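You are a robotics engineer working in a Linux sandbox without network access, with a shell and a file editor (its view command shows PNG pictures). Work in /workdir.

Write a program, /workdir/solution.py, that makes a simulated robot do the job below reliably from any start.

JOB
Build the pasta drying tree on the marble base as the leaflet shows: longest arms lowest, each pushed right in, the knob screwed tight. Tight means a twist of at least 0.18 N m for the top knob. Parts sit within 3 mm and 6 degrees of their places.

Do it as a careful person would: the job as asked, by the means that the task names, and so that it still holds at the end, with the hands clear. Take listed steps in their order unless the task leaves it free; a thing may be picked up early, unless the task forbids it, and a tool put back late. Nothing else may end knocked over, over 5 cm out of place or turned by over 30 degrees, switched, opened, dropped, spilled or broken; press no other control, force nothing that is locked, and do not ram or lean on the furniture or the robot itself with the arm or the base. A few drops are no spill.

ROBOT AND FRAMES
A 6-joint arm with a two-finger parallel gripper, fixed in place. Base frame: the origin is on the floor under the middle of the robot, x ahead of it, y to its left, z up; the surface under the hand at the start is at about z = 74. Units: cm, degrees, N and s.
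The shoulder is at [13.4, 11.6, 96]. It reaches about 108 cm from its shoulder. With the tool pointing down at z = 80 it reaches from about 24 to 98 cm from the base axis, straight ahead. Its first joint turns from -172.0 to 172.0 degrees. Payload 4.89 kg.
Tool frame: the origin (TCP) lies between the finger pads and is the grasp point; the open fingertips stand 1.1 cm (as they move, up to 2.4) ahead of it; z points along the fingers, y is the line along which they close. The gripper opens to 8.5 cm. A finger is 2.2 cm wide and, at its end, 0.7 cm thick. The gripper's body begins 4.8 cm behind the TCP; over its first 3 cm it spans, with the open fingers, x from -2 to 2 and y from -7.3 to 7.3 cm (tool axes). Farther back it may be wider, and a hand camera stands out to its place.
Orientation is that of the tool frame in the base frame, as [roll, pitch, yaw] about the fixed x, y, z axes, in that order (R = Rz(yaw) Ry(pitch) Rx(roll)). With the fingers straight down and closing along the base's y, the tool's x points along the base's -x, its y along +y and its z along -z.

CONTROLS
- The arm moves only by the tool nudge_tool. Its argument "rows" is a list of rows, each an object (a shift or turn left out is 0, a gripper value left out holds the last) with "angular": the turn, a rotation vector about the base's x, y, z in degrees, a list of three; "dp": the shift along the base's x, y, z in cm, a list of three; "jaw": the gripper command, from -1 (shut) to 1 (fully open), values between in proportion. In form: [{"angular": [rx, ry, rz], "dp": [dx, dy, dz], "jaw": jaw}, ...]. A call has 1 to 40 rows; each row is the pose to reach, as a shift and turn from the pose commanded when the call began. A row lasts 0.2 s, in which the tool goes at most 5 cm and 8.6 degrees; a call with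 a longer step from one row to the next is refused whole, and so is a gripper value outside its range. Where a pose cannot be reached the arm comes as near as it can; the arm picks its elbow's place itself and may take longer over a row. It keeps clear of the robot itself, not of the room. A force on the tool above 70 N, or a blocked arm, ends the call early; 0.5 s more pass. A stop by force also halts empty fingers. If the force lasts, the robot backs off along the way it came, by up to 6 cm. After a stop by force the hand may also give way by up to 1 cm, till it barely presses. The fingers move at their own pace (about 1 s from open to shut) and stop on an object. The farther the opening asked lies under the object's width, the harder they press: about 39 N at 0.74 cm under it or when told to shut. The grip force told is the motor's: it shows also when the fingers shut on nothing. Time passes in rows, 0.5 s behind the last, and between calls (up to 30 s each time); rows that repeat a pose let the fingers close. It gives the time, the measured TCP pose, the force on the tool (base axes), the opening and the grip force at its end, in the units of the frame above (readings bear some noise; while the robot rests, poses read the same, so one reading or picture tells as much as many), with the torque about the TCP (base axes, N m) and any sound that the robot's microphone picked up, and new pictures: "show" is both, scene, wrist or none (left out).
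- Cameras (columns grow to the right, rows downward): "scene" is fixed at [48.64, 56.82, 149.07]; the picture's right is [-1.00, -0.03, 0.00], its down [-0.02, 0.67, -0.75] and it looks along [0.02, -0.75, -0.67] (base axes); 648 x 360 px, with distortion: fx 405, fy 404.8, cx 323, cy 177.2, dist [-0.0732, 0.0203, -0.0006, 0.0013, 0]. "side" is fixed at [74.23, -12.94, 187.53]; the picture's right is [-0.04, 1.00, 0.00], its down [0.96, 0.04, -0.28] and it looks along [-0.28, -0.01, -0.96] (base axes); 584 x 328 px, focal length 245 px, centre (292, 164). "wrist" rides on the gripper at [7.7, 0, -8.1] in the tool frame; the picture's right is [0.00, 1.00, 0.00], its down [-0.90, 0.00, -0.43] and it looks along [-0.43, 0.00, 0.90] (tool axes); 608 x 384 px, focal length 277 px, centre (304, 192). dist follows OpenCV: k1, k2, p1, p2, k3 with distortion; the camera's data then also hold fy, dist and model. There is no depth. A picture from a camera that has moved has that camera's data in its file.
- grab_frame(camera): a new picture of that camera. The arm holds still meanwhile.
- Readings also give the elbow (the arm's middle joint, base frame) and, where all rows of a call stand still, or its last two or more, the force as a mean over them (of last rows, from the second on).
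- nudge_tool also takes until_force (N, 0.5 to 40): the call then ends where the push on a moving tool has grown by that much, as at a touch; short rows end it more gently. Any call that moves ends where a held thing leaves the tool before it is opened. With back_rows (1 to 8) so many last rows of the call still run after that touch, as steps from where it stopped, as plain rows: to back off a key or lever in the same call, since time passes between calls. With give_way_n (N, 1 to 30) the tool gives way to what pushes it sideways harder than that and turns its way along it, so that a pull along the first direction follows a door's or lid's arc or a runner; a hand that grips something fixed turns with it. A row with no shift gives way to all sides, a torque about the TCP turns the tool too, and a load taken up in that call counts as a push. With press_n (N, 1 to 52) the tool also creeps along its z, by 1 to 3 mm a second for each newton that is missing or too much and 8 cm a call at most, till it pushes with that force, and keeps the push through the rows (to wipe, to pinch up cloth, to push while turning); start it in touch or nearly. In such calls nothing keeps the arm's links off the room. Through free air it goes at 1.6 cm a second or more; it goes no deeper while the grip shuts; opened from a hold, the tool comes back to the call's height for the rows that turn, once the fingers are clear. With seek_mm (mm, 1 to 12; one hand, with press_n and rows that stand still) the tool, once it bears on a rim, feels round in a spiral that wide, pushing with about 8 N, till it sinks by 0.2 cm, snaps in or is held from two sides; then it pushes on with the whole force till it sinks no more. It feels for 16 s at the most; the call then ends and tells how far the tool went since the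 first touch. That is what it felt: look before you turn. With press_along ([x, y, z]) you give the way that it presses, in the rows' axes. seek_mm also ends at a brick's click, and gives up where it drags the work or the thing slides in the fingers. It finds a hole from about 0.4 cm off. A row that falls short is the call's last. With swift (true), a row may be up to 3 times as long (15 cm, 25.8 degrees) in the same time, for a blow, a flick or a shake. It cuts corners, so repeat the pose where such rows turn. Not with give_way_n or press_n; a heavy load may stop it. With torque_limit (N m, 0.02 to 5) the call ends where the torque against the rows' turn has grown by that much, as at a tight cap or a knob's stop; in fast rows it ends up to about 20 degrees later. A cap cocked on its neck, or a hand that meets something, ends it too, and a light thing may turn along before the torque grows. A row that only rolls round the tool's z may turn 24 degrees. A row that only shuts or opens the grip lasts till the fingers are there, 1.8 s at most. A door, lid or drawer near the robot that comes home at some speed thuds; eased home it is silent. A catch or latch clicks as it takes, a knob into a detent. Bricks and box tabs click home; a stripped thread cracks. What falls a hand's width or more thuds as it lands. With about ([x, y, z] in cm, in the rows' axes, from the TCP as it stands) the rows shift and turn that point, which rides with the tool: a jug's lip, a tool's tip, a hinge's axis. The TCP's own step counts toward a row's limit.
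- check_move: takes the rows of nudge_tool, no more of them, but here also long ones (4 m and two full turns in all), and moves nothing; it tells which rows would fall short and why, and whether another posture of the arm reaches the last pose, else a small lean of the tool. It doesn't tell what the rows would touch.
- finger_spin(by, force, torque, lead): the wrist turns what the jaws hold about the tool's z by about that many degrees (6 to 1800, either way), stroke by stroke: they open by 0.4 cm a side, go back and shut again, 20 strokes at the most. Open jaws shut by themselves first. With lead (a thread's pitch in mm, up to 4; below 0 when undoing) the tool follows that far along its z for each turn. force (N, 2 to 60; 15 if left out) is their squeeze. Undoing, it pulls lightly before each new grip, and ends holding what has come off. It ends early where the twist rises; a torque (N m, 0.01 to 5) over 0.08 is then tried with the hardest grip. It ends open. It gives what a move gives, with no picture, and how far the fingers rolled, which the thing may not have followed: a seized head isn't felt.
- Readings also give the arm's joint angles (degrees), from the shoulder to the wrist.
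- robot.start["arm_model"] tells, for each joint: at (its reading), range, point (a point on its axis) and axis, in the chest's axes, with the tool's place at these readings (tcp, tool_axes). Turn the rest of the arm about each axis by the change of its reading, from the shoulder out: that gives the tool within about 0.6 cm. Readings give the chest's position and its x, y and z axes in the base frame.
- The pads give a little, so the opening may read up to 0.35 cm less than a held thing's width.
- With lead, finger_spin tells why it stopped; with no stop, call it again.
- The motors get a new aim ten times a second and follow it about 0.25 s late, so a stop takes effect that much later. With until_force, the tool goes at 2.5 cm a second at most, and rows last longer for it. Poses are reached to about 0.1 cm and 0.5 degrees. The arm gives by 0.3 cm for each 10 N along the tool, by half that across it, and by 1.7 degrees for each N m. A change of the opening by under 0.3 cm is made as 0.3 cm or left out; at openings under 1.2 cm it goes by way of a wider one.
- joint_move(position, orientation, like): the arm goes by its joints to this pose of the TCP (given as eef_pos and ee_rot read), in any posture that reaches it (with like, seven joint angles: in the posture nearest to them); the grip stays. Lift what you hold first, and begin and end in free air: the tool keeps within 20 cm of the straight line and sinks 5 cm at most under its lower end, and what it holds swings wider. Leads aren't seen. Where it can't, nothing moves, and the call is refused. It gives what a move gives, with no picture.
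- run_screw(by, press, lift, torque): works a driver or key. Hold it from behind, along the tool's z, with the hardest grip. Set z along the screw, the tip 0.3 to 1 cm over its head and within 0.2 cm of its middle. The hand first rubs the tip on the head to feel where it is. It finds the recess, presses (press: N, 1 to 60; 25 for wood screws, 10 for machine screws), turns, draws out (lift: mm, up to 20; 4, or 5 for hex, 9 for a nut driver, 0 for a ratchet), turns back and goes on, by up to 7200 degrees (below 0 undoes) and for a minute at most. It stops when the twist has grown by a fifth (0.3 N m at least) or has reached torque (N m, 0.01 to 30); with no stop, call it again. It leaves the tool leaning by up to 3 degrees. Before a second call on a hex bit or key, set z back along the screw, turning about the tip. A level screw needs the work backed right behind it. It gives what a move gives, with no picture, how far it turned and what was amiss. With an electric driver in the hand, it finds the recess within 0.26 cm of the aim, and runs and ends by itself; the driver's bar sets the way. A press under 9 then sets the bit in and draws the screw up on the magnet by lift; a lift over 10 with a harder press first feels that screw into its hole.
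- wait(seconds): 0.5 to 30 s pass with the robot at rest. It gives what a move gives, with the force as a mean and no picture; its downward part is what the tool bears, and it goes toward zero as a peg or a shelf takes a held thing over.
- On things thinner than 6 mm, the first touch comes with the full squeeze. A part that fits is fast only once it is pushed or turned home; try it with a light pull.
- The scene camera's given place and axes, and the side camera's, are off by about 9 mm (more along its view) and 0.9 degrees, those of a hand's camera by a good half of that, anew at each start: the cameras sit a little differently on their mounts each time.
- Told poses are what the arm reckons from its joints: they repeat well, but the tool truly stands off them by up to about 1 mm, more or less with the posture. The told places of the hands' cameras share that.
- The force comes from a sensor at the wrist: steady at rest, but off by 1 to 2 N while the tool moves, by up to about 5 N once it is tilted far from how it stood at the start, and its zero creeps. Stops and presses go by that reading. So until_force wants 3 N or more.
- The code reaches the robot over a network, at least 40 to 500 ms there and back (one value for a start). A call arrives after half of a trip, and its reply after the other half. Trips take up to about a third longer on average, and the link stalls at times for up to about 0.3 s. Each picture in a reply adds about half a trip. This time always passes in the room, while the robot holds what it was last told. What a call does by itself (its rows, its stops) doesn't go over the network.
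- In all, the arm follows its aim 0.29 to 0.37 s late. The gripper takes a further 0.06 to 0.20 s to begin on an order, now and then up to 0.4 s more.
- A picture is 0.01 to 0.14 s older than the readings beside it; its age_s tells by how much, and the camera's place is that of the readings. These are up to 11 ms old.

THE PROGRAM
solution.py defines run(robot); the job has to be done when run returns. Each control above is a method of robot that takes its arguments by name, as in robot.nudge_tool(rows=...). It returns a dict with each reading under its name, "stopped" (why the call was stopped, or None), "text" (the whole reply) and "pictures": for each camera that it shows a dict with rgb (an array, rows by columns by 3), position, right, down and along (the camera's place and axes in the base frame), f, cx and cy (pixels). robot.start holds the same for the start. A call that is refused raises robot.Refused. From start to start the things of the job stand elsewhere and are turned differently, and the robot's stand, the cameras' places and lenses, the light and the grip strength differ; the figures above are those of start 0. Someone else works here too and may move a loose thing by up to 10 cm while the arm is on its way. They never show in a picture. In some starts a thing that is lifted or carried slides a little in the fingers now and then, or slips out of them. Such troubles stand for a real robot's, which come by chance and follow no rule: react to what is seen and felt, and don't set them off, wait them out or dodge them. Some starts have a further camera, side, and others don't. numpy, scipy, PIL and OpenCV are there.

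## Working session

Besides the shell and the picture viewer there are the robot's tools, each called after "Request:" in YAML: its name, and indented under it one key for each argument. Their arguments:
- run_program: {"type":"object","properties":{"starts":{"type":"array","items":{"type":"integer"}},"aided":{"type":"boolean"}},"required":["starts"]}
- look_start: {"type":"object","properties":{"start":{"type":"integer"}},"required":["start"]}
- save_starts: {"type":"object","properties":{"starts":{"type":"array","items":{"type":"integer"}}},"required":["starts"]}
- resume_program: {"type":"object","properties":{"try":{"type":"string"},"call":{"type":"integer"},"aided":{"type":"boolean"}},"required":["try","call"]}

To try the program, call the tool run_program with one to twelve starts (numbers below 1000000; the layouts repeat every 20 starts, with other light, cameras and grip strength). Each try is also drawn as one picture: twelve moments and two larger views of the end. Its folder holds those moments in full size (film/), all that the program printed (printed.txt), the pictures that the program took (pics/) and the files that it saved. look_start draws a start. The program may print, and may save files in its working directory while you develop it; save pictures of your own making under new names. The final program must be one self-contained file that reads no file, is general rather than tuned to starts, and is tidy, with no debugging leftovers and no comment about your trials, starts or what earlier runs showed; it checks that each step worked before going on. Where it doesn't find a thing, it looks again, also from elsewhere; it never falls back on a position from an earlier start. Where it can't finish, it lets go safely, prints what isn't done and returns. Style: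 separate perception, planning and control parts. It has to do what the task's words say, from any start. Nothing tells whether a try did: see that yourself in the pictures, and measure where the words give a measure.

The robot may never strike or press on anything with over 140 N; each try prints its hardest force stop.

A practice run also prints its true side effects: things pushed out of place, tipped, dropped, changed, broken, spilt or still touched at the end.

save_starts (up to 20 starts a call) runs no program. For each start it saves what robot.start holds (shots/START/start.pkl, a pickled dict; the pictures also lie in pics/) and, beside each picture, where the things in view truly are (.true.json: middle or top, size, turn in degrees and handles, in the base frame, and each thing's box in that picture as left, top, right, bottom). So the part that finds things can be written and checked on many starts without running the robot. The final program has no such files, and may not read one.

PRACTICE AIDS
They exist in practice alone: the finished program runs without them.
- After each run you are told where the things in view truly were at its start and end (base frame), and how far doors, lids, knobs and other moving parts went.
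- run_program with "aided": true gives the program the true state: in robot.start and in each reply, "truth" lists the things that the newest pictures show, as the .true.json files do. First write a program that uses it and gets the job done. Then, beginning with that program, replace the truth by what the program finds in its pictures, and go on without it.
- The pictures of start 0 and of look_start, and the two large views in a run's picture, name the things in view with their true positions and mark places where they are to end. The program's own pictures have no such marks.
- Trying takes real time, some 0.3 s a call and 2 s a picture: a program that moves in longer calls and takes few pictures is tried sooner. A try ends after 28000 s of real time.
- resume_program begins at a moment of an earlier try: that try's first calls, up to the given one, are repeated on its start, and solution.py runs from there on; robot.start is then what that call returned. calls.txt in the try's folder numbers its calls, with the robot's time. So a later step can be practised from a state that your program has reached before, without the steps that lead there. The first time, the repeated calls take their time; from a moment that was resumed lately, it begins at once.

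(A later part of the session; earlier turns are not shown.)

```bash
cd /workdir && cat src/a2b_fit.py src/a2bb_rod.py src/a2c_find.py
```

```text
# ---- Fitting a shape to the edges in pictures ----

OUTLINE, RIM, HOLE = range(3)


def contour(kind, eye):
    """Samples of the edges that a shape shows to an eye in its own frame.

    Rows of point, tangent, direction away from the wood, and the sort of edge."""
    spacing = max(0.1, np.linalg.norm(eye) / 90)
    (radii, levels), steps = kind.profile.T, np.diff(kind.profile, axis=0)
    normals = np.r_[[(0, -1)], unit(steps[:, ::-1] * (1, -1)), [(0, 1)]]
    found = []

    def add(points, tangents, outward, sort):
        points, tangents, outward = np.broadcast_arrays(points, tangents, outward)
        found.append(np.c_[points, tangents, outward, np.full(len(points), sort)])

    for radius, level, below, above in zip(radii, levels, normals, normals[1:]):
        out = heading(np.linspace(0, 360, int(6.3 * radius / spacing) + 12, endpoint=False))
        points = radius * out + level * UP
        lower, upper = (dot(n[0] * out + n[1] * UP, eye - points) for n in (below, above))
        edge = lower * upper < 0
        if below[0] * above[1] > below[1] * above[0]:
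            add(points[edge], np.cross(UP, out[edge]), (below + above)[0] * out[edge] + (below + above)[1] * UP, RIM)
    for (radius, level), step, normal in zip(kind.profile, steps, normals[1:]):
        cosine = (radius - normal[1] / normal[0] * (eye[2] - level)) / (np.hypot(*eye[:2]) + 1e-9)
        count = int(np.linalg.norm(step) / spacing)
        if abs(cosine) < 1 and count:
            for out in heading(azimuth(eye) + np.degrees(np.arccos(cosine)) * np.array([1, -1])):
                along = step[0] * out + step[1] * UP
                shares = (np.arange(count)[:, None] + 0.5) / count
                add(radius * out + level * UP + shares * along, along, normal[0] * out + normal[1] * UP, OUTLINE)

    end = np.sign(eye[2]) * levels[-1] * UP
    out = heading(np.arange(0, 360, 15.0))
    if abs(unit(eye - end)[2]) > 0.4 and kind.family == "sleeve":
        add(end - 0.1 * unit(end) + ROUND_BORE / 2 * out, np.cross(UP, out), -out, HOLE)
    if abs(unit(eye - end)[2]) > 0.4 and kind.family == "hub":
        for face in out[::6]:
            along = np.cross(UP, face)
            add(end + SQUARE_BORE / 2 * face + np.linspace(-0.3, 0.3, 7)[:, None] * along, along, -face, HOLE)
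    for axis in heading(np.array(kind.sockets)):
        if unit(eye - kind.radius * axis) @ axis > 0.3:
            spokes = out[:, :1] * np.cross(UP, axis) + out[:, 1:2] * UP
            depth = np.sqrt(kind.radius ** 2 - (SOCKET_WIDTH / 2 * out[:, :1]) ** 2)
            add(depth * axis + SOCKET_WIDTH / 2 * spokes, np.cross(axis, spokes), -spokes, HOLE)

    samples = np.vstack(found)
    sight = samples[:, None, :3] + np.geomspace(0.2, 8, 16)[:, None] * unit(eye - samples[:, :3])[:, None]
    inside = np.interp(sight[..., 2], levels, radii, left=0, right=0) - np.hypot(sight[..., 0], sight[..., 1])
    return samples[inside.max(1) < 0.03]


def behind_fingers(view, points):
    """Which points the fingers hide, or come close to hiding."""
    local, eye = (place(inverse(view.tool), each) for each in (points, view.camera[:3, 3]))
    x, y, z = np.moveaxis(local[:, None] + np.linspace(0, 0.9, 90)[:, None] * (eye - local)[:, None], -1, 0)
    gap, back = view.opening / 2, fingertip(view.opening) - z
    pads = (np.abs(x) < 1.25) & (np.abs(np.abs(y) - gap - 0.6) < 0.85) & (back > -0.1) & (back < 4)
    links = (np.abs(x) < 2.0) & (np.abs(y) < 7.5) & (back > 3.7) & ((np.abs(y) > gap - 0.6) | (z < -3.5))
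    return (pads | links).any(1)


def find_edges(view, pixels, normals, darkening, reach):
    """Along each normal: how far off the best edge lies, and its weight from 0 to 1.

    An edge leads from bright to dark where darkening is set, and elsewhere from wood to something else."""
    steps = np.arange(-reach - 3, reach + 3.1, 0.5)
    rgb = view.colours(pixels[:, None] + steps[:, None] * normals[:, None])
    warm, bright = warmth(rgb) - view.hand_camera.cast, brightness(rgb)
    wood = np.maximum(ramp(warm, 0.12, 0.3), ramp(rgb[..., 0], 195, 240))
    inner, outer, steps = np.s_[:, 1:-9], np.s_[:, 9:-1], steps[5:-5]
    darker = bright[inner] - bright[outer]
    stands_out = np.maximum(warm[inner] - warm[outer], 0) * 2 + 0.7 * darker * (1 - ramp(warm[outer], 0.3, 0.6))
    stands_out = np.maximum(stands_out, np.maximum(1.5 * (warm[inner] - warm[outer]), 0.3 * np.abs(darker)))
    likely = np.where(darkening[:, None], 1.5 * darker, stands_out * wood[inner])
    slope = np.linalg.norm(rgb[:, 6:-4] - rgb[:, 4:-6], axis=-1)
    before, here, after = slope[:, :-2], slope[:, 1:-1], slope[:, 2:]
    score = np.tanh(2 * likely[:, 1:-1]) * np.tanh(here / 20) * ((here >= before) & (here > after))
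    best = np.arange(len(pixels)), np.argmax(score * np.exp(-0.5 * (steps[1:-1] / reach) ** 2), 1)
    vertex = 0.25 * (before - after)[best] / np.minimum((before - 2 * here + after)[best], -1e-6)
    return steps[1:-1][best[1]] + np.clip(vertex, -0.25, 0.25), np.maximum(score[best], 0)


@dataclass
class Fit:
    pose: np.ndarray
    support: np.ndarray  # for each sort of edge, the share that the pictures bear out; NaN if none is in view

    @property
    def outer(self):
        """The lesser support of outline and rims."""
        return np.nan_to_num(np.fmin(self.support[OUTLINE], self.support[RIM]))


def fit(kind, guess, views, spread, reaches=(8, 5, 3, 2, 2), held=False, screens=()):
    """Refines the pose of a shape; spread is how sure the guess is, along and about its own axes.

    A held shape's pose is in the tool frame. The screens are solids that may hide it."""
    change = np.zeros(7)  # the last entry: by how many pixels blur swells the outline
    prior = 1 / np.r_[spread, 0.3]
    for reach in reaches:
        slopes, gaps, weights, sorts = [], [], [], []
        for view in views:
            frame = (view.tool if held else np.eye(4)) @ nudged(guess, change[:6])
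            eye = view.camera[:3, 3]
            samples = contour(kind, place(inverse(frame), eye))
            points = place(frame, samples[:, :3])
            seen = view.shows(view.project(points)) & ~behind_fingers(view, points)
            for screen in screens:
                seen &= ~screen.hides(points, eye)
            if not seen.any():
                continue
            local, tangents, outward, sort = np.split(samples[seen], (3, 6, 9), 1)
            pixels = view.project(points[seen])
            along, away = (view.project(place(frame, local + 0.01 * d)) - pixels for d in (tangents, outward))
            normals = unit(along[:, ::-1] * (1, -1) + 1e-12)
            normals *= np.where(dot(normals, away) < 0, -1, 1)[:, None]
            gap, weight = find_edges(view, pixels, normals, (sort[:, 0] == HOLE) | (kind is MARBLE), reach)
            moves = [dot(view.project(place(nudged(frame, d), local)) - pixels, normals) for d in np.eye(6) / 100]
            slopes.append(np.c_[100 * np.transpose(moves), sort != HOLE])
            gaps.append(gap - change[6] * (sort[:, 0] != HOLE))
            weights.append(weight)
            sorts.append(sort[:, 0])
        if not slopes:
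            return Fit(guess, np.full(3, np.nan))
        slopes, gaps, weights, sorts = map(np.concatenate, (slopes, gaps, weights, sorts))
        step = np.zeros(7)
        for scale in (reach / 2, reach / 3, reach / 4, reach / 4):
            trust = weights / (1 + ((gaps - slopes @ step) / scale) ** 2)
            step = np.linalg.solve(slopes.T * trust @ slopes + np.diag(prior ** 2),
                                   slopes.T @ (trust * gaps) - prior ** 2 * change)
        change += step
    agree = (np.abs(gaps - slopes @ step) < 1.2) & (weights > 0.15)
    return Fit(nudged(guess, change[:6]),
               np.array([agree[sorts == sort].mean() if (sorts == sort).sum() > 4 else np.nan for sort in range(3)]))


def fit_held(kind, guess, views, screens=()):
    """The pose in the tool frame of a part that was gripped at the guess, and may have slid since."""
    tight = (0.05, 0.1, 0.3, 0.5, 0.2, 0.1) if kind.family == "arm" else (0.2, 0.2, 0.2, 0.2, 0.2, 6)
    found = fit(kind, guess, views, tight, held=True, screens=screens)
    if found.outer < 0.8:
        slid = fit(kind, guess, views, (0.5, 0.5, 0.5, 5, 5, 6), (24, 16, 12, 8, 5, 3, 2, 2), True, screens)
        if slid.outer > found.outer + 0.1:
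            return slid
    return found


# ---- The rod: its frame lies on its shoulder, with x across two of its faces ----

def rod_contour(eye):
    """Rows of point and tangent on the edges that the top of the rod shows to an eye in its frame."""
    faces, half = heading(np.arange(0, 360, 90)), ROD_WIDTH / 2
    found = []
    for face, onward in zip(faces, np.roll(faces, -1, 0)):
        found += [np.r_[half * face + share * onward, onward] for share in np.linspace(-0.35, 0.35, 20)]
        if max(eye @ face, eye @ onward) > half:
            found += [np.r_[0.96 * half * (face + onward) - depth * UP, UP] for depth in np.linspace(0.2, 3.5, 7)]
    found, middle = np.array(found), STUD.length / 2 * UP
    found = found[~Part(STUD, pose(middle)).solid(0.04).hides(found[:, :3], eye)]
    outline = contour(STUD, eye - middle)[:, :6] + np.r_[middle, 0, 0, 0]
    return np.r_[found, outline[outline[:, 2] > 0.4]]


def rod_scores(view, frame, shifts, held):
    """How well the picture's edges fit the rod, for each shift in pixels; 0 if too little of it is in view."""
    eye = view.camera[:3, 3]
    samples = rod_contour(place(inverse(frame), eye))
    points = place(frame, samples[:, :3])
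    seen = view.shows(view.project(points)) & ~behind_fingers(view, points)
    if held:
        seen &= ~Solid(view.tool @ held.frame, held.half).hides(points, eye)
    if seen.mean() < 0.6:
        return np.zeros(len(shifts))
    pixels = view.project(points[seen])
    x, y = unit(view.project(points[seen] + 0.01 * samples[seen, 3:] @ frame[:3, :3].T) - pixels).T
    energy = cv2.remap(view.edge_energy, np.float32(pixels + shifts[:, None]), None, cv2.INTER_LINEAR)
    return np.log1p(np.maximum(dot(energy, np.c_[y * y, -2 * x * y, x * x]), 0) / 30).mean(1)


def fit_rod(guess, views, reach, turns=(0,), held=None):
    """The rod's frame, within reach of the guess and at about one of these turns from it; None if it isn't there.

    Held is a solid in the tool frame that may hide it."""
    def pixel_shifts(view, frame, shifts):
        return view.project(frame[:3, 3] + shifts) - view.project(frame[:3, 3])

    across = np.arange(-reach, reach + 0.01, 0.04)
    shifts, frames = box_corners(across, across, (-0.08, 0, 0.08)), [guess @ upright(0, yaw) for yaw in turns]
    table = np.array([sum(rod_scores(view, frame, pixel_shifts(view, frame, shifts), held) for view in views)
                      for frame in frames])
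    which, shift = np.unravel_index(table.argmax(), table.shape)
    rough = shifted(frames[which], shifts[shift])

    shifts = box_corners(*[np.arange(-3, 3.1, 0.2)] * 2)
    frames = [rough @ upright(0, yaw) for yaw in (np.arange(-8, 8.1, 0.5) if len(turns) > 1 else [0])]
    table = np.array([[rod_scores(view, frame, shifts, held) for view in views] for frame in frames])
    which = table.max(2).sum(1).argmax()
    aside = [rod_scores(view, frames[which], 12 * heading(np.arange(0, 360, 20))[:, :2], held).mean() for view in views]
    clear = [(view, shifts[scores.argmax()]) for view, scores, ground in zip(views, table[which], aside)
             if scores.max() > ground + 1.0]
    if len(clear) < max(len(views) / 2, min(len(views), 2)):
        return None
    move = least_squares(lambda d: np.concatenate([pixel_shifts(view, rough, d) - seen for view, seen in clear] + [d]),
                         np.zeros(3), loss="soft_l1").x
    return shifted(frames[which], move)


# ---- Finding things in a survey ----

CELL = 0.25


class TopView:
    """Several pictures laid over one another on level planes, cell by cell."""

    def __init__(self, views, frame, half_sizes, screens=()):
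        self.views, self.frame, self.screens = views, frame, screens
        self.x, self.y = np.meshgrid(*[np.arange(-half, half, CELL) for half in half_sizes])
        self.maps, self.layers = [], {}
        for view in views:
            hand, cast = view.hand_mask(12), view.hand_camera.cast
            warm, bright = warmth(view.smooth) - cast, brightness(view.smooth)
            grey = (warm > -0.1) & (warm < 0.3) & ~hand
            grey[:, :120] = grey[:, -120:] = False
            bright -= np.percentile(bright[grey], 30) if grey.any() else 0
            red = np.log((view.smooth[..., 0] + 8) / (view.smooth[..., 1] + 8)) - cast / 2
            ground = cv2.morphologyEx(np.where(hand, 0, bright), cv2.MORPH_OPEN, np.ones((45, 45)))
            gleam = np.maximum(ramp(warm, 0.0, 0.12), ramp(view.smooth[..., 0], 215, 240))
            wood = np.maximum(ramp(warm, 0.18, 0.32), ramp(bright - ground, 0.15, 0.4) * gleam)
            maps = np.float32(np.dstack([wood, bright, warm, red]))
            maps[hand] = np.nan
            self.maps.append(maps)

    def cells(self, height):
        return place(self.frame, np.dstack([self.x, self.y, np.full_like(self.x, height)]))

    def layer(self, height):
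        """Woodness, brightness, warmth and redness at this height above the table: each as views x cells."""
        if height not in self.layers:
            cells, found = self.cells(height), []
            for view, maps in zip(self.views, self.maps):
                found.append(cv2.remap(maps, np.float32(view.project(cells)), None, cv2.INTER_LINEAR,
                                       borderValue=(np.nan,) * 4))
                for screen in self.screens:
                    found[-1][screen.hides(cells, view.camera[:3, 3])] = np.nan
            self.layers[height] = np.moveaxis(found, -1, 0)
        return self.layers[height]

    def wood(self, height):
        """Where the pictures that show the cell agree on wood."""
        wood = self.layer(height)[0]
        return np.nan_to_num(np.fmin.reduce(wood)) * 0.5 + average(wood) ** 2 * 0.5

    def point(self, index, height):
        return place(self.frame, [self.x.flat[index], self.y.flat[index], height])

    def pick(self, image, local):
        """The image's values at points in this view's own frame."""
        column, row = (np.clip(np.rint((local[..., i] - axis.flat[0]) / CELL).astype(int), 0, image.shape[1 - i] - 1)
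                       for i, axis in enumerate((self.x, self.y)))
        return image[row, column]

    def within(self, solid, margin):
        """The cells that lie within the margin of a solid, at the height of its middle."""
        return solid.distance(self.cells(solid.frame[2, 3] - self.frame[2, 3])) < margin


def average(stack):
    """The mean over the views that show each cell; 0 where none does."""
    return np.float32(np.nansum(stack, 0) / np.maximum(np.isfinite(stack).sum(0), 1))


def ring_mean(image, inner, outer):
    reach = np.arange(-int(outer / CELL), int(outer / CELL) + 1) * CELL
    radius = np.hypot(reach, reach[:, None])
    kernel = np.float32((radius >= inner) & (radius <= outer))
    return cv2.filter2D(np.float32(image), -1, kernel / kernel.sum())


def find_marble(top):
    """The pose of the white disc that is brighter than the table all round."""
    _, bright, warm, _ = map(average, top.layer(MARBLE.length))
    white = cv2.GaussianBlur(np.minimum(bright, 0.7), (0, 0), 1.5)
    steps = [np.minimum(np.roll(white, inner, (0, 1)) - np.roll(white, outer, (0, 1)), 0.3)
             for out in heading(np.arange(0, 360, 15))[:, :2] / CELL
             for inner, outer in [np.rint([out * (MARBLE.radius - 0.8), out * (MARBLE.radius + 1.5)]).astype(int)]]
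    score = np.mean(steps, 0) - ring_mean(np.abs(warm), 0, MARBLE.radius - 1)
    return upright(top.point(score.argmax(), MARBLE.length / 2)) if score.max() > 0.1 else None


def fit_marble(guess, views):
    return fit(MARBLE, guess, views, (1, 1, 0.05, 0.1, 0.1, 0.1))


def find_leaflet(top):
    """The leaflet's frame, from the bright edges of its sheet; the top view's x points away from the robot."""
    heights = (0.0, 4.0, 9.0, 14.0)
    layers = [cv2.GaussianBlur(average(top.layer(height)[1]), (0, 0), 1.0) for height in heights]
    half = LEAFLET_WIDTH / 2
    edge = [(0, (0, y), (1, 0)) for y in np.linspace(2 - half, half - 2, 12)]
    edge += [(level, (height * LEAFLET_DEPTH / LEAFLET_HEIGHT, side * half), (0, -side))
             for level, height in enumerate(heights) for side in (1, -1) if level]

    def score(places, reach):
        ahead, left = heading(places[:, 2])[:, :2], heading(places[:, 2] + 90)[:, :2]
        total = 0
        for level, (x, y), (dx, dy) in edge:
            inside, outside = (top.pick(layers[level], places[:, :2] + (x + d * dx) * ahead + (y + d * dy) * left)
                               for d in (reach, -reach))
            total += np.clip(inside - outside, -0.3, 0.3)
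        return total / len(edge)

    places = box_corners(top.x[0, ::5], top.y[::5, 0], np.arange(-60, 61, 3))
    best = places[score(places, 1.3).argmax()]
    places = best + box_corners(*[np.arange(-2, 2.1, 0.25)] * 2, np.arange(-4, 4.1, 0.5))
    scores = score(places, 0.5)
    x, y, yaw = places[scores.argmax()]
    return top.frame @ upright((x, y, 0), yaw) if scores.max() > 0.12 else None


def find_table(top):
    """The rectangle that holds the most grey, as a slab with its x pointing away from the robot."""
    _, bright, warm, _ = top.layer(0.0)
    grey = (np.abs(warm - 0.1) < 0.2) & (np.abs(bright + 0.07) < 0.53)
    votes = average(np.where(np.isnan(warm), np.nan, 2.0 * grey - 1))
    reach = np.arange(-90, 90, 0.5)

    def best_run(values):
        sums = np.r_[0, np.cumsum(values)]
        end = np.argmax(sums - np.minimum.accumulate(sums))
        return slice(np.argmin(sums[:end + 1]), end)

    found = []
    for yaw in np.arange(-45.0, 45.0):
        turned = top.pick(np.pad(votes[1:-1, 1:-1], 1, constant_values=-1),
                          reach[:, None, None] * heading(yaw) + reach[:, None] * heading(yaw + 90))
        deep = slice(140, 220)
        for _ in range(3):
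            wide = best_run(turned[deep].sum(0))
            deep = best_run(turned[:, wide].sum(1))
        found.append((turned[deep, wide].sum(), yaw, reach[deep], reach[wide]))
    _, yaw, x, y = max(found, key=lambda each: each[0])
    frame = top.frame @ upright((0, 0, 0), yaw) @ pose((x.mean(), y.mean(), -2))
    return Solid(frame, (np.ptp(x) / 2, np.ptp(y) / 2, 2.0))


def peaks(score, least, count):
    """The flat indices of the highest local maxima."""
    found = np.flatnonzero((score > least) & (score == cv2.dilate(score, np.ones((9, 9)))))
    return found[np.argsort(-score.flat[found])][:count]


def standing_candidates(top, kind, allowed):
    """Places where an upright sleeve, hub or knob may be, as (score, part)."""
    height = 2.6 if kind is KNOB else kind.length
    wood, red = top.wood(height), average(top.layer(height)[3])
    score = np.minimum(ring_mean(wood, 0.8, kind.radius - 0.25), ring_mean(top.wood(1.0), 0, kind.radius - 0.3) + 0.2)
    score -= ring_mean(wood, kind.radius + 0.3, kind.radius + 1.0)
    score -= ramp(ring_mean(red, 0.8, kind.radius - 0.4), *((0.24, 0.14) if kind.dark else (0.22, 0.32)))
    return [(score.flat[index], Part(kind, upright(top.point(index, kind.length / 2))))
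            for index in peaks(np.float32(score * allowed), 0.25, 6)]


def arm_candidates(top, height, allowed):
    """Places where a level arm may have its axis at this height, as (score, part)."""
    _, bright, warm, _ = map(average, top.layer(height))
    pale = top.wood(height) * ramp(warm, 0.8, 0.65)
    rows, columns = np.indices(bright.shape, np.float32)
    kinds = (LONG_ARM, MEDIUM_ARM, SHORT_ARM)
    best, yaws = np.zeros((2, len(kinds), *bright.shape), np.float32)
    for yaw in np.arange(0, 180, 2.0):
        along, across = heading(yaw)[:2] / CELL, heading(yaw + 90)[:2] / CELL
        flanks = [cv2.remap(bright, np.float32(columns + side * across[0]), np.float32(rows + side * across[1]),
                            cv2.INTER_LINEAR) for side in (-0.9, 0.9)]
        ridge = np.float32(pale * ramp(bright - np.maximum(*flanks), 0.0, 0.25) - 0.45)
        for i, kind in enumerate(kinds):
            kernel = np.zeros((81, 81), np.float32)
            steps = np.arange(-kind.length / 2 - 1.4, kind.length / 2 + 1.5, 0.1)
            cells = np.rint(40 + steps[:, None] * along).astype(int)
            np.add.at(kernel, (cells[:, 1], cells[:, 0]), np.where(np.abs(steps) < kind.length / 2, 0.1, -0.1))
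            score = cv2.filter2D(ridge, -1, kernel) / (0.55 * kind.length + 1.26)
            yaws[i][score > best[i]] = yaw + azimuth(top.frame[:3, 0])
            best[i] = np.maximum(best[i], score)
    return [(best[i].flat[index], Part(kind, lying(top.point(index, height), yaws[i].flat[index])))
            for i, kind in enumerate(kinds) for index in peaks(best[i] * allowed, 0.35, 20)]


def find_racks(top, parts, allowed):
    """Low boxes over the wide patches of wood that are no parts."""
    wood = (top.wood(0.5) > 0.5) & allowed
    for part in parts:
        if part.kind.family != "arm":
            wood &= ~top.within(part.solid(), 0.7)
    wood = cv2.morphologyEx(np.uint8(wood), cv2.MORPH_CLOSE, np.ones((3, 3)))
    wood = cv2.morphologyEx(wood, cv2.MORPH_OPEN, cv2.getStructuringElement(cv2.MORPH_ELLIPSE, (17, 17)))
    racks = []
    for outline in cv2.findContours(wood, cv2.RETR_EXTERNAL, cv2.CHAIN_APPROX_NONE)[0]:
        (x, y), (length, width), yaw = cv2.minAreaRect(outline)
        frame = top.frame @ upright((top.x.flat[0] + x * CELL, top.y.flat[0] + y * CELL, 0), yaw)
        racks.append(Solid(frame, (length * CELL / 2 + 0.3, width * CELL / 2 + 0.3, RACK_HEIGHT)))
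    return racks


def fit_resting(part, views, screens, reaches):
    """Fits a part that stands or lies level; a hub's yaw need not be known."""
    spread = (0.5, 0.5, 0.05, 0.1, 0.1, 10) if part.pose[2, 2] > 0.9 else (0.05, 0.4, 0.5, 3, 0.1, 0.1)
    found = fit(part.kind, part.pose, views, spread, reaches, screens=screens)
    if part.kind.family == "hub" and found.outer > 0.5 and not found.support[HOLE] > 0.8:
        turned = [fit(part.kind, found.pose @ upright((0, 0, 0), yaw), views, spread, (4, 3, 2, 2), screens=screens)
                  for yaw in range(0, 90, 15)]
        found = max(turned, key=lambda each: np.nansum(each.support))
    return found


def overlap(one, other):
    line = place(one.pose, np.linspace(-0.5, 0.5, 20)[:, None] * one.kind.length * UP)
    return np.mean(other.solid().distance(line) < 0.3) > 0.2


def find_parts(top, kinds, allowed):
    """The loose parts of these kinds, as many of each at most as are listed."""
    candidates = arm_candidates(top, RACK_HEIGHT, allowed)
    for kind in set(kinds) - {LONG_ARM, MEDIUM_ARM, SHORT_ARM}:
        candidates += standing_candidates(top, kind, allowed)
    ranked = []
    for score, part in candidates:
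        found = fit_resting(part, top.views, top.screens, (4, 3, 2))
        if found.outer > 0.5 and found.outer + score / 2 > 1.0:
            ranked.append((found.outer + score / 2, Part(part.kind, found.pose)))
    parts = []
    for _, part in sorted(ranked, key=lambda each: -each[0]):
        if (not any(overlap(part, other) or overlap(other, part) for other in parts)
                and sum(other.kind is part.kind for other in parts) < kinds.count(part.kind)):
            parts.append(part)
    return parts
```

```bash
cd /workdir && cat src/a3_plan.py src/a3b_grasp.py
```

```text
# ======================================================================================
# Planning: kinematics, clearances, routes and grasps.
# ======================================================================================

SHOULDER = np.array([6.0, 0.0, 96.0])
UPPER_ARM, FOREARM, SIDE_STEP, WRIST_STEP, HAND_LENGTH = 42.5, 39.2, 13.4, 10.0, 24.21
# Narrower than the joints' own ranges where the arm would stretch out or meet itself.
JOINT_LOW = np.array([-165.0, -60.0, 6.0, -62.0, 18.0, -173.0])
JOINT_HIGH = np.array([165.0, 108.0, 152.0, 265.0, 142.0, 173.0])


def forward(joints):
    """For rows of six joint angles: the tool poses, and the corners of the arm from shoulder to wrist."""
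    _, lift, bend, pitch, swing, roll = np.radians(joints).T[..., None]
    out = heading(joints[:, 0])
    side = np.cross(UP, out)
    elbow = SHOULDER + UPPER_ARM * (np.sin(lift) * out + np.cos(lift) * UP)
    forearm_end = elbow + FOREARM * (np.sin(lift + bend) * out + np.cos(lift + bend) * UP)
    slope = lift + bend - pitch
    ahead = np.cos(slope) * out - np.sin(slope) * UP
    wrist = forearm_end + SIDE_STEP * side + WRIST_STEP * ahead
    z = np.cross(side, ahead) * np.sin(swing) + side * np.cos(swing)
    x = -ahead * np.cos(roll) - np.cross(z, ahead) * np.sin(roll)
    poses = np.tile(np.eye(4), (len(joints), 1, 1))
    poses[:, :3] = np.stack([x, np.cross(z, x), z, wrist + HAND_LENGTH * z], -1)
    corners = [SHOULDER + SIDE_STEP * side, elbow + SIDE_STEP * side, elbow, forearm_end,
               forearm_end + SIDE_STEP * side, wrist]
    return poses, np.stack(corners, 1)


def joints_for(poses):
    """Joint angles, elbow up, for each tool pose; NaN where it is too far or too near."""
    poses = np.asarray(poses)
    x, z = poses[:, :3, 0], poses[:, :3, 2]
    wrist = poses[:, :3, 3] - HAND_LENGTH * z - SHOULDER
    with np.errstate(invalid="ignore"):
        base = np.arctan2(wrist[:, 1], wrist[:, 0]) - np.arcsin(SIDE_STEP / np.hypot(*wrist[:, :2].T))
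        out = heading(np.degrees(base))
        swing = np.arccos(dot(z, np.cross(UP, out)))
        slope = np.arctan2(-dot(z, out), -z[:, 2])
        ahead = np.cos(slope)[:, None] * out - np.sin(slope)[:, None] * UP
        end = wrist - WRIST_STEP * ahead
        reach, height = dot(end, out), end[:, 2]
        bend = np.arccos((reach ** 2 + height ** 2 - UPPER_ARM ** 2 - FOREARM ** 2) / (2 * UPPER_ARM * FOREARM))
    lift = np.arctan2(reach, height) - np.arctan2(FOREARM * np.sin(bend), UPPER_ARM + FOREARM * np.cos(bend))
    roll = np.arctan2(-dot(x, np.cross(z, ahead)), -dot(x, ahead))
    return np.degrees(np.stack([base, lift, bend, lift + bend - slope, swing, roll], -1))


def joint_room(joints):
    """Degrees to the nearest joint limit; below 0 outside of them or out of reach."""
    return np.nan_to_num(np.minimum(joints - JOINT_LOW, JOINT_HIGH - joints).min(-1), nan=-99.0)


FREE = 3.0  # a gap that is as good as any wider one
STAND = Solid(upright(SHOULDER - 30 * UP), (21.0, 24.0))
# The arm as balls: (link, share of the way along it, radius).
ARM_BALLS = np.array([(0, s, 6.0) for s in (0.4, 0.55, 0.7, 0.85)] + [(1, s, 7.0) for s in (-0.1, 0.4, 0.9)]
                     + [(2, s, 5.6 - 1.2 * s) for s in np.linspace(0.15, 0.9, 10)]
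                     + [(3, s, 4.7) for s in (-0.18, 0.1, 0.4, 0.7, 1)] + [(4, s, 4.7) for s in (-0.25, 0.35, 0.7, 1)])


def hand_balls(opening):
    """The gripper and its camera as balls (x, y, z, radius) in the tool frame."""
    gap, tip = opening / 2, fingertip(opening)
    pad = [(0, 0), (0.75, 0), (1.25, 0.7), (1.25, 1.7), (1.25, 2.7), (1.25, 3.7), (0, 1.5)]
    knuckle = 4.4 + opening / 8
    finger = [(x, gap + y, tip - back, 0.05) for x in (-1.1, -0.37, 0.37, 1.1) for y, back in pad]
    finger += [(0, gap + 0.9, tip - 4.4, 1.6), (0, (gap + 0.9 + knuckle) / 2, (tip - 10.9) / 2, 2.1),
               (0, knuckle, -6.5, 2.3), (0, 2.2, -7.0, 2.7)]
    body = [(0, 0, -6.8, 2.5), (0, 0, -10, 4.3), (8.2, 0, -9.2, 2.0), (5.5, 0, -10, 1.8), (-4, 0, -9.7, 2.8)]
    body += [(0, 0, z, 4.6) for z in (-13.5, -17, -20.5, -26.6)]
    return np.vstack([finger, np.array(finger) * (1, -1, 1, 1), body])


def segment_distance(points, start, end):
    along = (end - start)[:, None]
    share = np.clip(dot(points - start[:, None], along) / dot(along, along), 0, 1)
    return np.linalg.norm(points - start[:, None] - share[..., None] * along, axis=-1)


def gaps(joints, balls, solids):
    """The gaps that the arm, with these balls on its tool, leaves to each solid and to itself, for each posture."""
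    poses, corners = forward(joints)
    hand = balls[:, :3] @ poses[:, :3, :3].transpose(0, 2, 1) + poses[:, None, :3, 3]
    link, share = ARM_BALLS[:, 0].astype(int), ARM_BALLS[:, 1:2]
    points = np.concatenate([corners[:, link] * (1 - share) + corners[:, link + 1] * share, hand], 1)
    radii = np.r_[ARM_BALLS[:, 2], balls[:, 3]]
    middles = points.mean(0)
    reach = np.linalg.norm(points - middles, axis=-1).max(0) + radii + FREE
    found = [(solid.distance(points[:, near]) - radii[near]).min(1, initial=FREE)
             for solid in solids for near in [solid.distance(middles) < reach]]
    found.append((STAND.distance(points[:, 17:]) - radii[17:]).min(1))
    for link, radius in ((0, 7.0), (2, 5.0)):
        found.append((segment_distance(hand, corners[:, link], corners[:, link + 1]) - radius - balls[:, 3]).min(1))
    return np.array(found)


def clearance(joints, balls, solids):
    return gaps(joints, balls, solids).min(0)


def sweep(start, end, step):
    """Postures from one to another, about step degrees apart."""
    return np.linspace(start, end, int(np.abs(end - start).max() / step) + 2)


def effort(start, end):
    return np.abs((end - start) * (2.0, 2.0, 1.5, 1.0, 1.0, 1.0)).max(-1)


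def exits(start, balls, solids, sidestep=True):
    """Clear ways from a posture into the free air above it, each as the postures at its corners."""
    tool = forward(start[None])[0][0]
    least = min(clearance(start[None], balls, solids)[0] - 0.15, 1.0)

    def clear(via):
        room = clearance(sweep(start, via, 1.5), balls, solids) if joint_room(via) > -1.5 else [-1]
        return min(room) > least and room[-1] > 1.5

    inward = unit((SHOULDER - tool[:3, 3]) * (1, 1, 0))
    moves = [rise * UP + pull * inward - back * tool[:3, 2] for rise, (pull, back)
             in product((0, 5, 11, 18, 27, 38), ((0, 0), (0, 6), (8, 0), (18, 0), (30, 0), (-8, 0)))]
    found = [[start, via] for via in joints_for([shifted(tool, move) for move in moves]) if clear(via)]
    if sidestep and not any(forward(way[-1][None])[0][0, 2, 3] > TABLE + 34 for way in found):
        steps = np.random.default_rng(0).normal(size=(150, 6)) * (4, 6, 8, 10, 10, 10)
        for via in islice(filter(clear, start + steps), 5):
            found += [[start] + way for way in exits(via, balls, solids, False)]
    return found


def route(start, goal, balls, solids):
    """The quickest clear way between two tool poses, as the postures at its corners."""
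    first, last = joints_for([start, goal])
    if joint_room(last) < -1.5:
        raise Trouble("the pose is out of reach")
    direct = clearance(sweep(first, last, 1.5), balls, solids)
    if direct.min() > min(direct[0] - 0.15, direct[-1] - 0.15, 2.0) and effort(first, last) < 25 or direct.min() > 2:
        return [first, last]
    ways = [(out + back[::-1], len(out)) for out, back in product(exits(first, balls, solids), exits(last, balls, solids))]
    for way, i in sorted(ways, key=lambda each: effort(np.array(each[0][1:]), each[0][:-1]).sum()):
        if all(clearance(sweep(way[i - 1], way[i], step), balls, solids).min() > 1.5 for step in (15.0, 1.5)):
            return way
    raise Trouble("no clear way was found")


def viewpoints(target, distance, yaws, tilts, row=150):
    """Tool poses whose camera sees the target at this distance, in this row of its middle column."""
    sight = place(CAMERA_MOUNT, distance * unit([0, (row - 192) / 277, 1]))
    axes = [leaning(yaw, tilt) for yaw, tilt in product(yaws, tilts)]
    return np.array([pose(target - each @ sight, each) for each in axes])


def cheapest(poses, costs, balls, solids, gap=2.0):
    """The pose of least cost among those that are in reach and clear, or None."""
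    joints = joints_for(poses)
    able = np.flatnonzero(joint_room(joints) > 3)
    able = able[clearance(joints[able], balls, solids) > gap] if len(able) else able
    return poses[able[np.argmin(np.asarray(costs)[able])]] if len(able) else None



# ---- Where things are, and where they belong ----

class Site:
    """The table and what is on it. Parts that are built in keep their poses in the rod's frame."""

    def __init__(self, table, leaflet, rod):
        self.table, self.leaflet, self.rod = table, leaflet, rod
        self.loose, self.racks, self.built = [], [], []

    @property
    def marble(self):
        return Part(MARBLE, self.rod @ pose(-ROD_SHOULDER * UP))

    def in_room(self, part):
        return Part(part.kind, self.rod @ part.pose)

    def tree(self):
        """The marble, the rod and the built parts as solids."""
        top = STUD.length
        rod = Solid(self.rod @ pose((top - ROD_SHOULDER) / 2 * UP), (0.71 * ROD_WIDTH, (top + ROD_SHOULDER) / 2))
        return [self.marble.solid(), rod] + [self.in_room(part).solid() for part in self.built]

    def solids(self, without=None):
        """All that the arm has to keep clear of, but for one loose part and the rack that it lies in."""
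        deep, wide, _ = self.table.half
        top = self.table.frame @ pose(self.table.half[2] * UP)
        room = [Solid(top @ pose(-10 * UP), (300, 300, 10)), Solid(top @ pose((deep + 104, 0, 0)), (100, 300, 28))]
        room += [Solid(top @ pose((0, side * (wide + 106), 0)), (300, 100, 16)) for side in (1, -1)]
        racks = [rack for rack in self.racks if not without or rack.distance(without.centre) > 0.5]
        loose = [part.solid() for part in self.loose if part is not without]
        return room + leaflet_solids(self.leaflet, 0.7) + racks + loose + self.tree()

    def screens(self):
        """What may hide a loose part."""
        return leaflet_solids(self.leaflet, 0.3) + [Solid(each.frame, np.add(each.half, 0.3)) for each in self.tree()]

    def seats(self, kind):
        """The poses in the rod's frame at which the next part of this kind may go."""
        stack = [part for part in self.built if part.kind.family != "arm"]
        if kind.family != "arm":
            level = MARBLE.length / 2 - ROD_SHOULDER + sum(part.kind.length for part in stack)
            return [pose((level + kind.length / 2) * UP)]
        hub = stack[-1]
        reach = hub.kind.radius - SOCKET_DEPTH + kind.length / 2
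        seats = [hub.pose @ lying(reach * heading(yaw), yaw + 180) for yaw in hub.kind.sockets]
        return [seat for seat in seats if all(np.linalg.norm(part.centre - seat[:3, 3]) > 2 for part in self.built)]


# ---- Grasps ----

HOVER, LIFT, STAND_OFF = 7.0, 6.0, 1.5


def jaw_gap(kind):
    """The opening with which the fingers pass a part."""
    return 2.3 if kind.family == "arm" else 2 * kind.radius + 2.0


def grip_at(kind, tilt, on_table):
    """The tool's pose in the frame of a part that it holds with the fingers tilted this far from straight down."""
    tip, (cos, sin, _) = fingertip(2 * kind.radius), heading(tilt)
    lowest = {LONG_SLEEVE: -1.0, KNOB: -0.8 - 0.6 * abs(sin)}.get(kind, 0.35 - kind.length / 2)
    if kind.family == "arm":
        lowest = -0.33 if on_table else -0.65 - 0.4 * abs(sin)
    tool = pose(((1 - tip) * sin, 0, lowest + tip * cos + 1.1 * abs(sin)), leaning(0, tilt))
    return inverse(lying(0, 0)) @ tool if kind.family == "arm" else tool


def tilts(kind, staging):
    """The tilts with which a part may be held, with their costs."""
    if staging:
        return {tilt: abs(tilt - 30) / 30 for tilt in range(-44, 61, 4)}
    if kind.family == "arm":
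        return {45: 0.0, 33: 0.4, 55: 0.8, 22: 1.2, 11: 2.4, 0: 3.6}
    return {0: 0.0} if kind is KNOB else {60: 0.0, 53: 0.4, 45: 1.2, 30: 2.4, 15: 3.0, 0: 3.0}


def spins(step):
    return [upright(0, yaw) for yaw in range(0, 360, step)]


def carrying(held):
    """The hand and the part in it as balls in the tool frame."""
    kind = held.kind
    levels = np.linspace(-0.5, 0.5, int(kind.length / kind.radius) + 1) * max(kind.length - kind.radius, 0)
    centres = place(held.pose, levels[:, None] * UP)
    return np.r_[hand_balls(2 * kind.radius), np.c_[centres, np.full(len(centres), 1.1 * kind.radius)]]


def backed(tool, distance):
    return tool @ pose(-distance * UP)


def pick_path(tool):
    """The tool's poses from where it looks at a part to where it has lifted it."""
    return [backed(tool, HOVER), backed(tool, HOVER / 2), backed(tool, 1.5), tool, shifted(tool, 2 * UP),
            shifted(tool, LIFT * UP)]


def rod_lookouts(rod, tool):
    """Two poses beside the rod from which the camera sees its top past the part; tool is the pose at the seat."""
    yaw = azimuth(tool[:3, 0] + tool[:3, 2])
    rise = max(rod[2, 3] - 1.0 - tool[2, 3], 1.5)
    return [shifted(tool, rise * UP - 6.0 * heading(yaw) + side * heading(yaw + 90)) for side in (4.0, -4.0)]


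def entry(kind, rod, seat, gap):
    """The part's pose when it lacks this gap to the mouth of its socket, or to the top of the stud."""
    if kind.family == "arm":
        return backed(seat, SOCKET_DEPTH + gap)
    return shifted(seat, (rod[2, 3] + STUD.length + gap + kind.length / 2 - seat[2, 3]) * UP)


def put_path(kind, rod, seat, grip):
    """The tool's poses from where it measures to where it has left the part."""
    first, last = entry(kind, rod, seat, STAND_OFF) @ grip, seat @ grip
    lookouts = [first] * 2 if kind.family == "arm" else rod_lookouts(rod, last)
    return lookouts + [first, shifted(last, (first - last)[:3, 3] / 2), last, backed(last, 3), backed(last, HOVER)]


def path_costs(paths, balls, solids):
    """What speaks against each path of tool poses, infinite where it can't be taken; and its first posture."""
    paths = np.array(paths)
    joints = joints_for(paths.reshape(-1, 4, 4)).reshape(*paths.shape[:2], 6)
    room = joint_room(joints).min(1)
    able = (room > 0) & (np.abs(np.diff(joints, axis=1)).max((1, 2)) < 60) & (paths[:, 0, 2, 2] < -0.3)
    costs = np.full(len(paths), np.inf)
    if able.any():
        least = gaps(joints[able].reshape(-1, 6), balls, solids).reshape(-1, able.sum(), paths.shape[1]).min(2)
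        cramped = 3 * (ramp(least, 2.0, 0.0) ** 2).sum(0) + 3 * ramp(room[able], 14, 0) ** 2
        costs[able] = np.where(least.min(0) > 0.1, cramped, np.inf)
    return costs, joints[:, 0]


@dataclass
class Plan:
    part: Part
    pick: np.ndarray  # the one of the part's like poses that the grip refers to
    grip: np.ndarray
    put: np.ndarray
    cost: float


def ways_in(site, kind, grip):
    """The poses at which a part that is held this way may be built in, with their costs and first postures."""
    rolls = np.arange(-60, 61, 15)
    turns = [upright(0, roll) for roll in rolls] if kind.family == "arm" else spins(90 if kind.sockets else 10)
    seats = [site.rod @ seat @ each for seat in site.seats(kind) for each in turns]
    paths = [put_path(kind, site.rod, seat, grip) for seat in seats]
    costs, joints = path_costs(paths, hand_balls(jaw_gap(kind)), site.solids())
    if kind.family == "arm":
        costs += np.resize(np.abs(rolls) / 25, len(seats))
    return seats, costs, joints


def ways_to(site, part, frames, grip):
    """Those frames in which a resting part can be taken or left with this grip, with costs and first postures."""
    frames = [frame for frame in frames if abs((frame @ grip)[2, 1]) < 0.1 and (frame @ grip)[2, 2] < -0.3]
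    paths = np.reshape([pick_path(frame @ grip) for frame in frames], (-1, 6, 4, 4))
    return frames, *path_costs(paths, hand_balls(jaw_gap(part.kind)), site.solids(part))


def plan_part(site, parts, tool, spot=None):
    """The best way to bring one of these like parts to its seat, or to this spot on the table; None if there's none."""
    kind, staging, now, best = parts[0].kind, spot is not None, joints_for([tool])[0], None
    step = 3 if staging else 90 if kind.sockets else 10
    likes = spins(step) + [pose(0, turn(180, 0, 0)) @ each for each in spins(step) if kind is not KNOB]
    for (tilt, cost), yaw in product(tilts(kind, staging).items(), range(0, 90, 10) if step == 90 else [0]):
        known = {}
        for part in parts:
            on_table = staging or part.centre[2] < TABLE + 1.0
            grip = upright(0, yaw) @ grip_at(kind, tilt, on_table)
            picks, costs, joints = ways_to(site, part, [part.pose @ like for like in likes], grip)
            if not np.isfinite(costs).any():
                continue
            if on_table not in known:
                known[on_table] = (ways_to(site, part, [spot @ each for each in likes], grip) if staging
                                   else ways_in(site, kind, grip))
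            puts, put_costs, put_joints = known[on_table]
            total = ((cost + costs + effort(now, joints) / 250)[:, None] + put_costs
                     + effort(joints[:, None], put_joints) / 250)
            total -= 2 * (len(parts) > 1) * ramp(np.hypot(*(part.centre - site.rod[:3, 3])[:2]), 32, 18)
            if np.isfinite(total).any() and np.nanmin(total) < (best.cost if best else np.inf):
                pick, put = np.unravel_index(np.nanargmin(total), total.shape)
                best = Plan(part, picks[pick], grip, puts[put], total[pick, put])
    return best


AWKWARD = 10.0  # the cost from which a part is better put down somewhere else first


def next_choice(site, kind):
    """The loose parts of a kind to choose from: any arm, else the farthest, as the growing tree gets in the way."""
    parts = sorted((part for part in site.loose if part.kind is kind), key=lambda part: -np.linalg.norm(part.centre - SHOULDER))
    return parts if kind.family == "arm" else parts[:1]


def rehearse(site, tool):
    """Goes through the steps that are left. Yields each part that is hard to reach, and the site as it is by then."""
    later = Site(site.table, site.leaflet, site.rod)
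    later.loose, later.racks, later.built = list(site.loose), site.racks, list(site.built)
    for kind in LEAFLET_STEPS[len(site.built):]:
        parts = next_choice(later, kind)
        plan = parts and plan_part(later, parts, tool)
        if parts and (not plan or plan.cost > AWKWARD):
            yield plan.part if plan else parts[0], later
        if parts:
            later.loose.remove(plan.part if plan else parts[0])
        later.built.append(Part(kind, inverse(later.rod) @ plan.put if plan else later.seats(kind)[0]))


def plan_staging(site, part, later, tool):
    """A way to put a part on a free spot of the table where it is easy to reach later; None if there's none."""
    kind, (deep, wide, half) = part.kind, site.table.half
    spots = box_corners(np.arange(6 - deep, deep - 6, 3), np.arange(6 - wide, wide - 6, 3), [half])
    spots = place(site.table.frame, spots)
    room = np.min([solid.distance(spots + UP) for solid in site.solids(part)[1:]], 0)
    room -= kind.length / 2 if kind.family == "arm" else kind.radius
    costs = (np.abs(np.hypot(*(spots - SHOULDER)[:, :2].T) - 62) / 10 + np.linalg.norm(spots - part.centre, axis=1) / 60
             + 4 * ramp(room, 9, 3) + 99 * (room < 3) + 4 * ramp(np.hypot(*(spots - site.rod[:3, 3])[:, :2].T), 30, 15))
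    for _ in range(6):
        spot = spots[costs.argmin()]
        costs[np.linalg.norm(spots - spot, axis=1) < 7] = np.inf
        spot = (lying(spot + kind.radius * UP, azimuth(spot - SHOULDER) + 40) if kind.family == "arm"
                else upright(spot + kind.length / 2 * UP))
        onward = plan_part(later, [Part(kind, spot)], tool)
        plan = onward and onward.cost < AWKWARD and plan_part(site, [part], tool, spot)
        if plan:
            return plan
    return None
```

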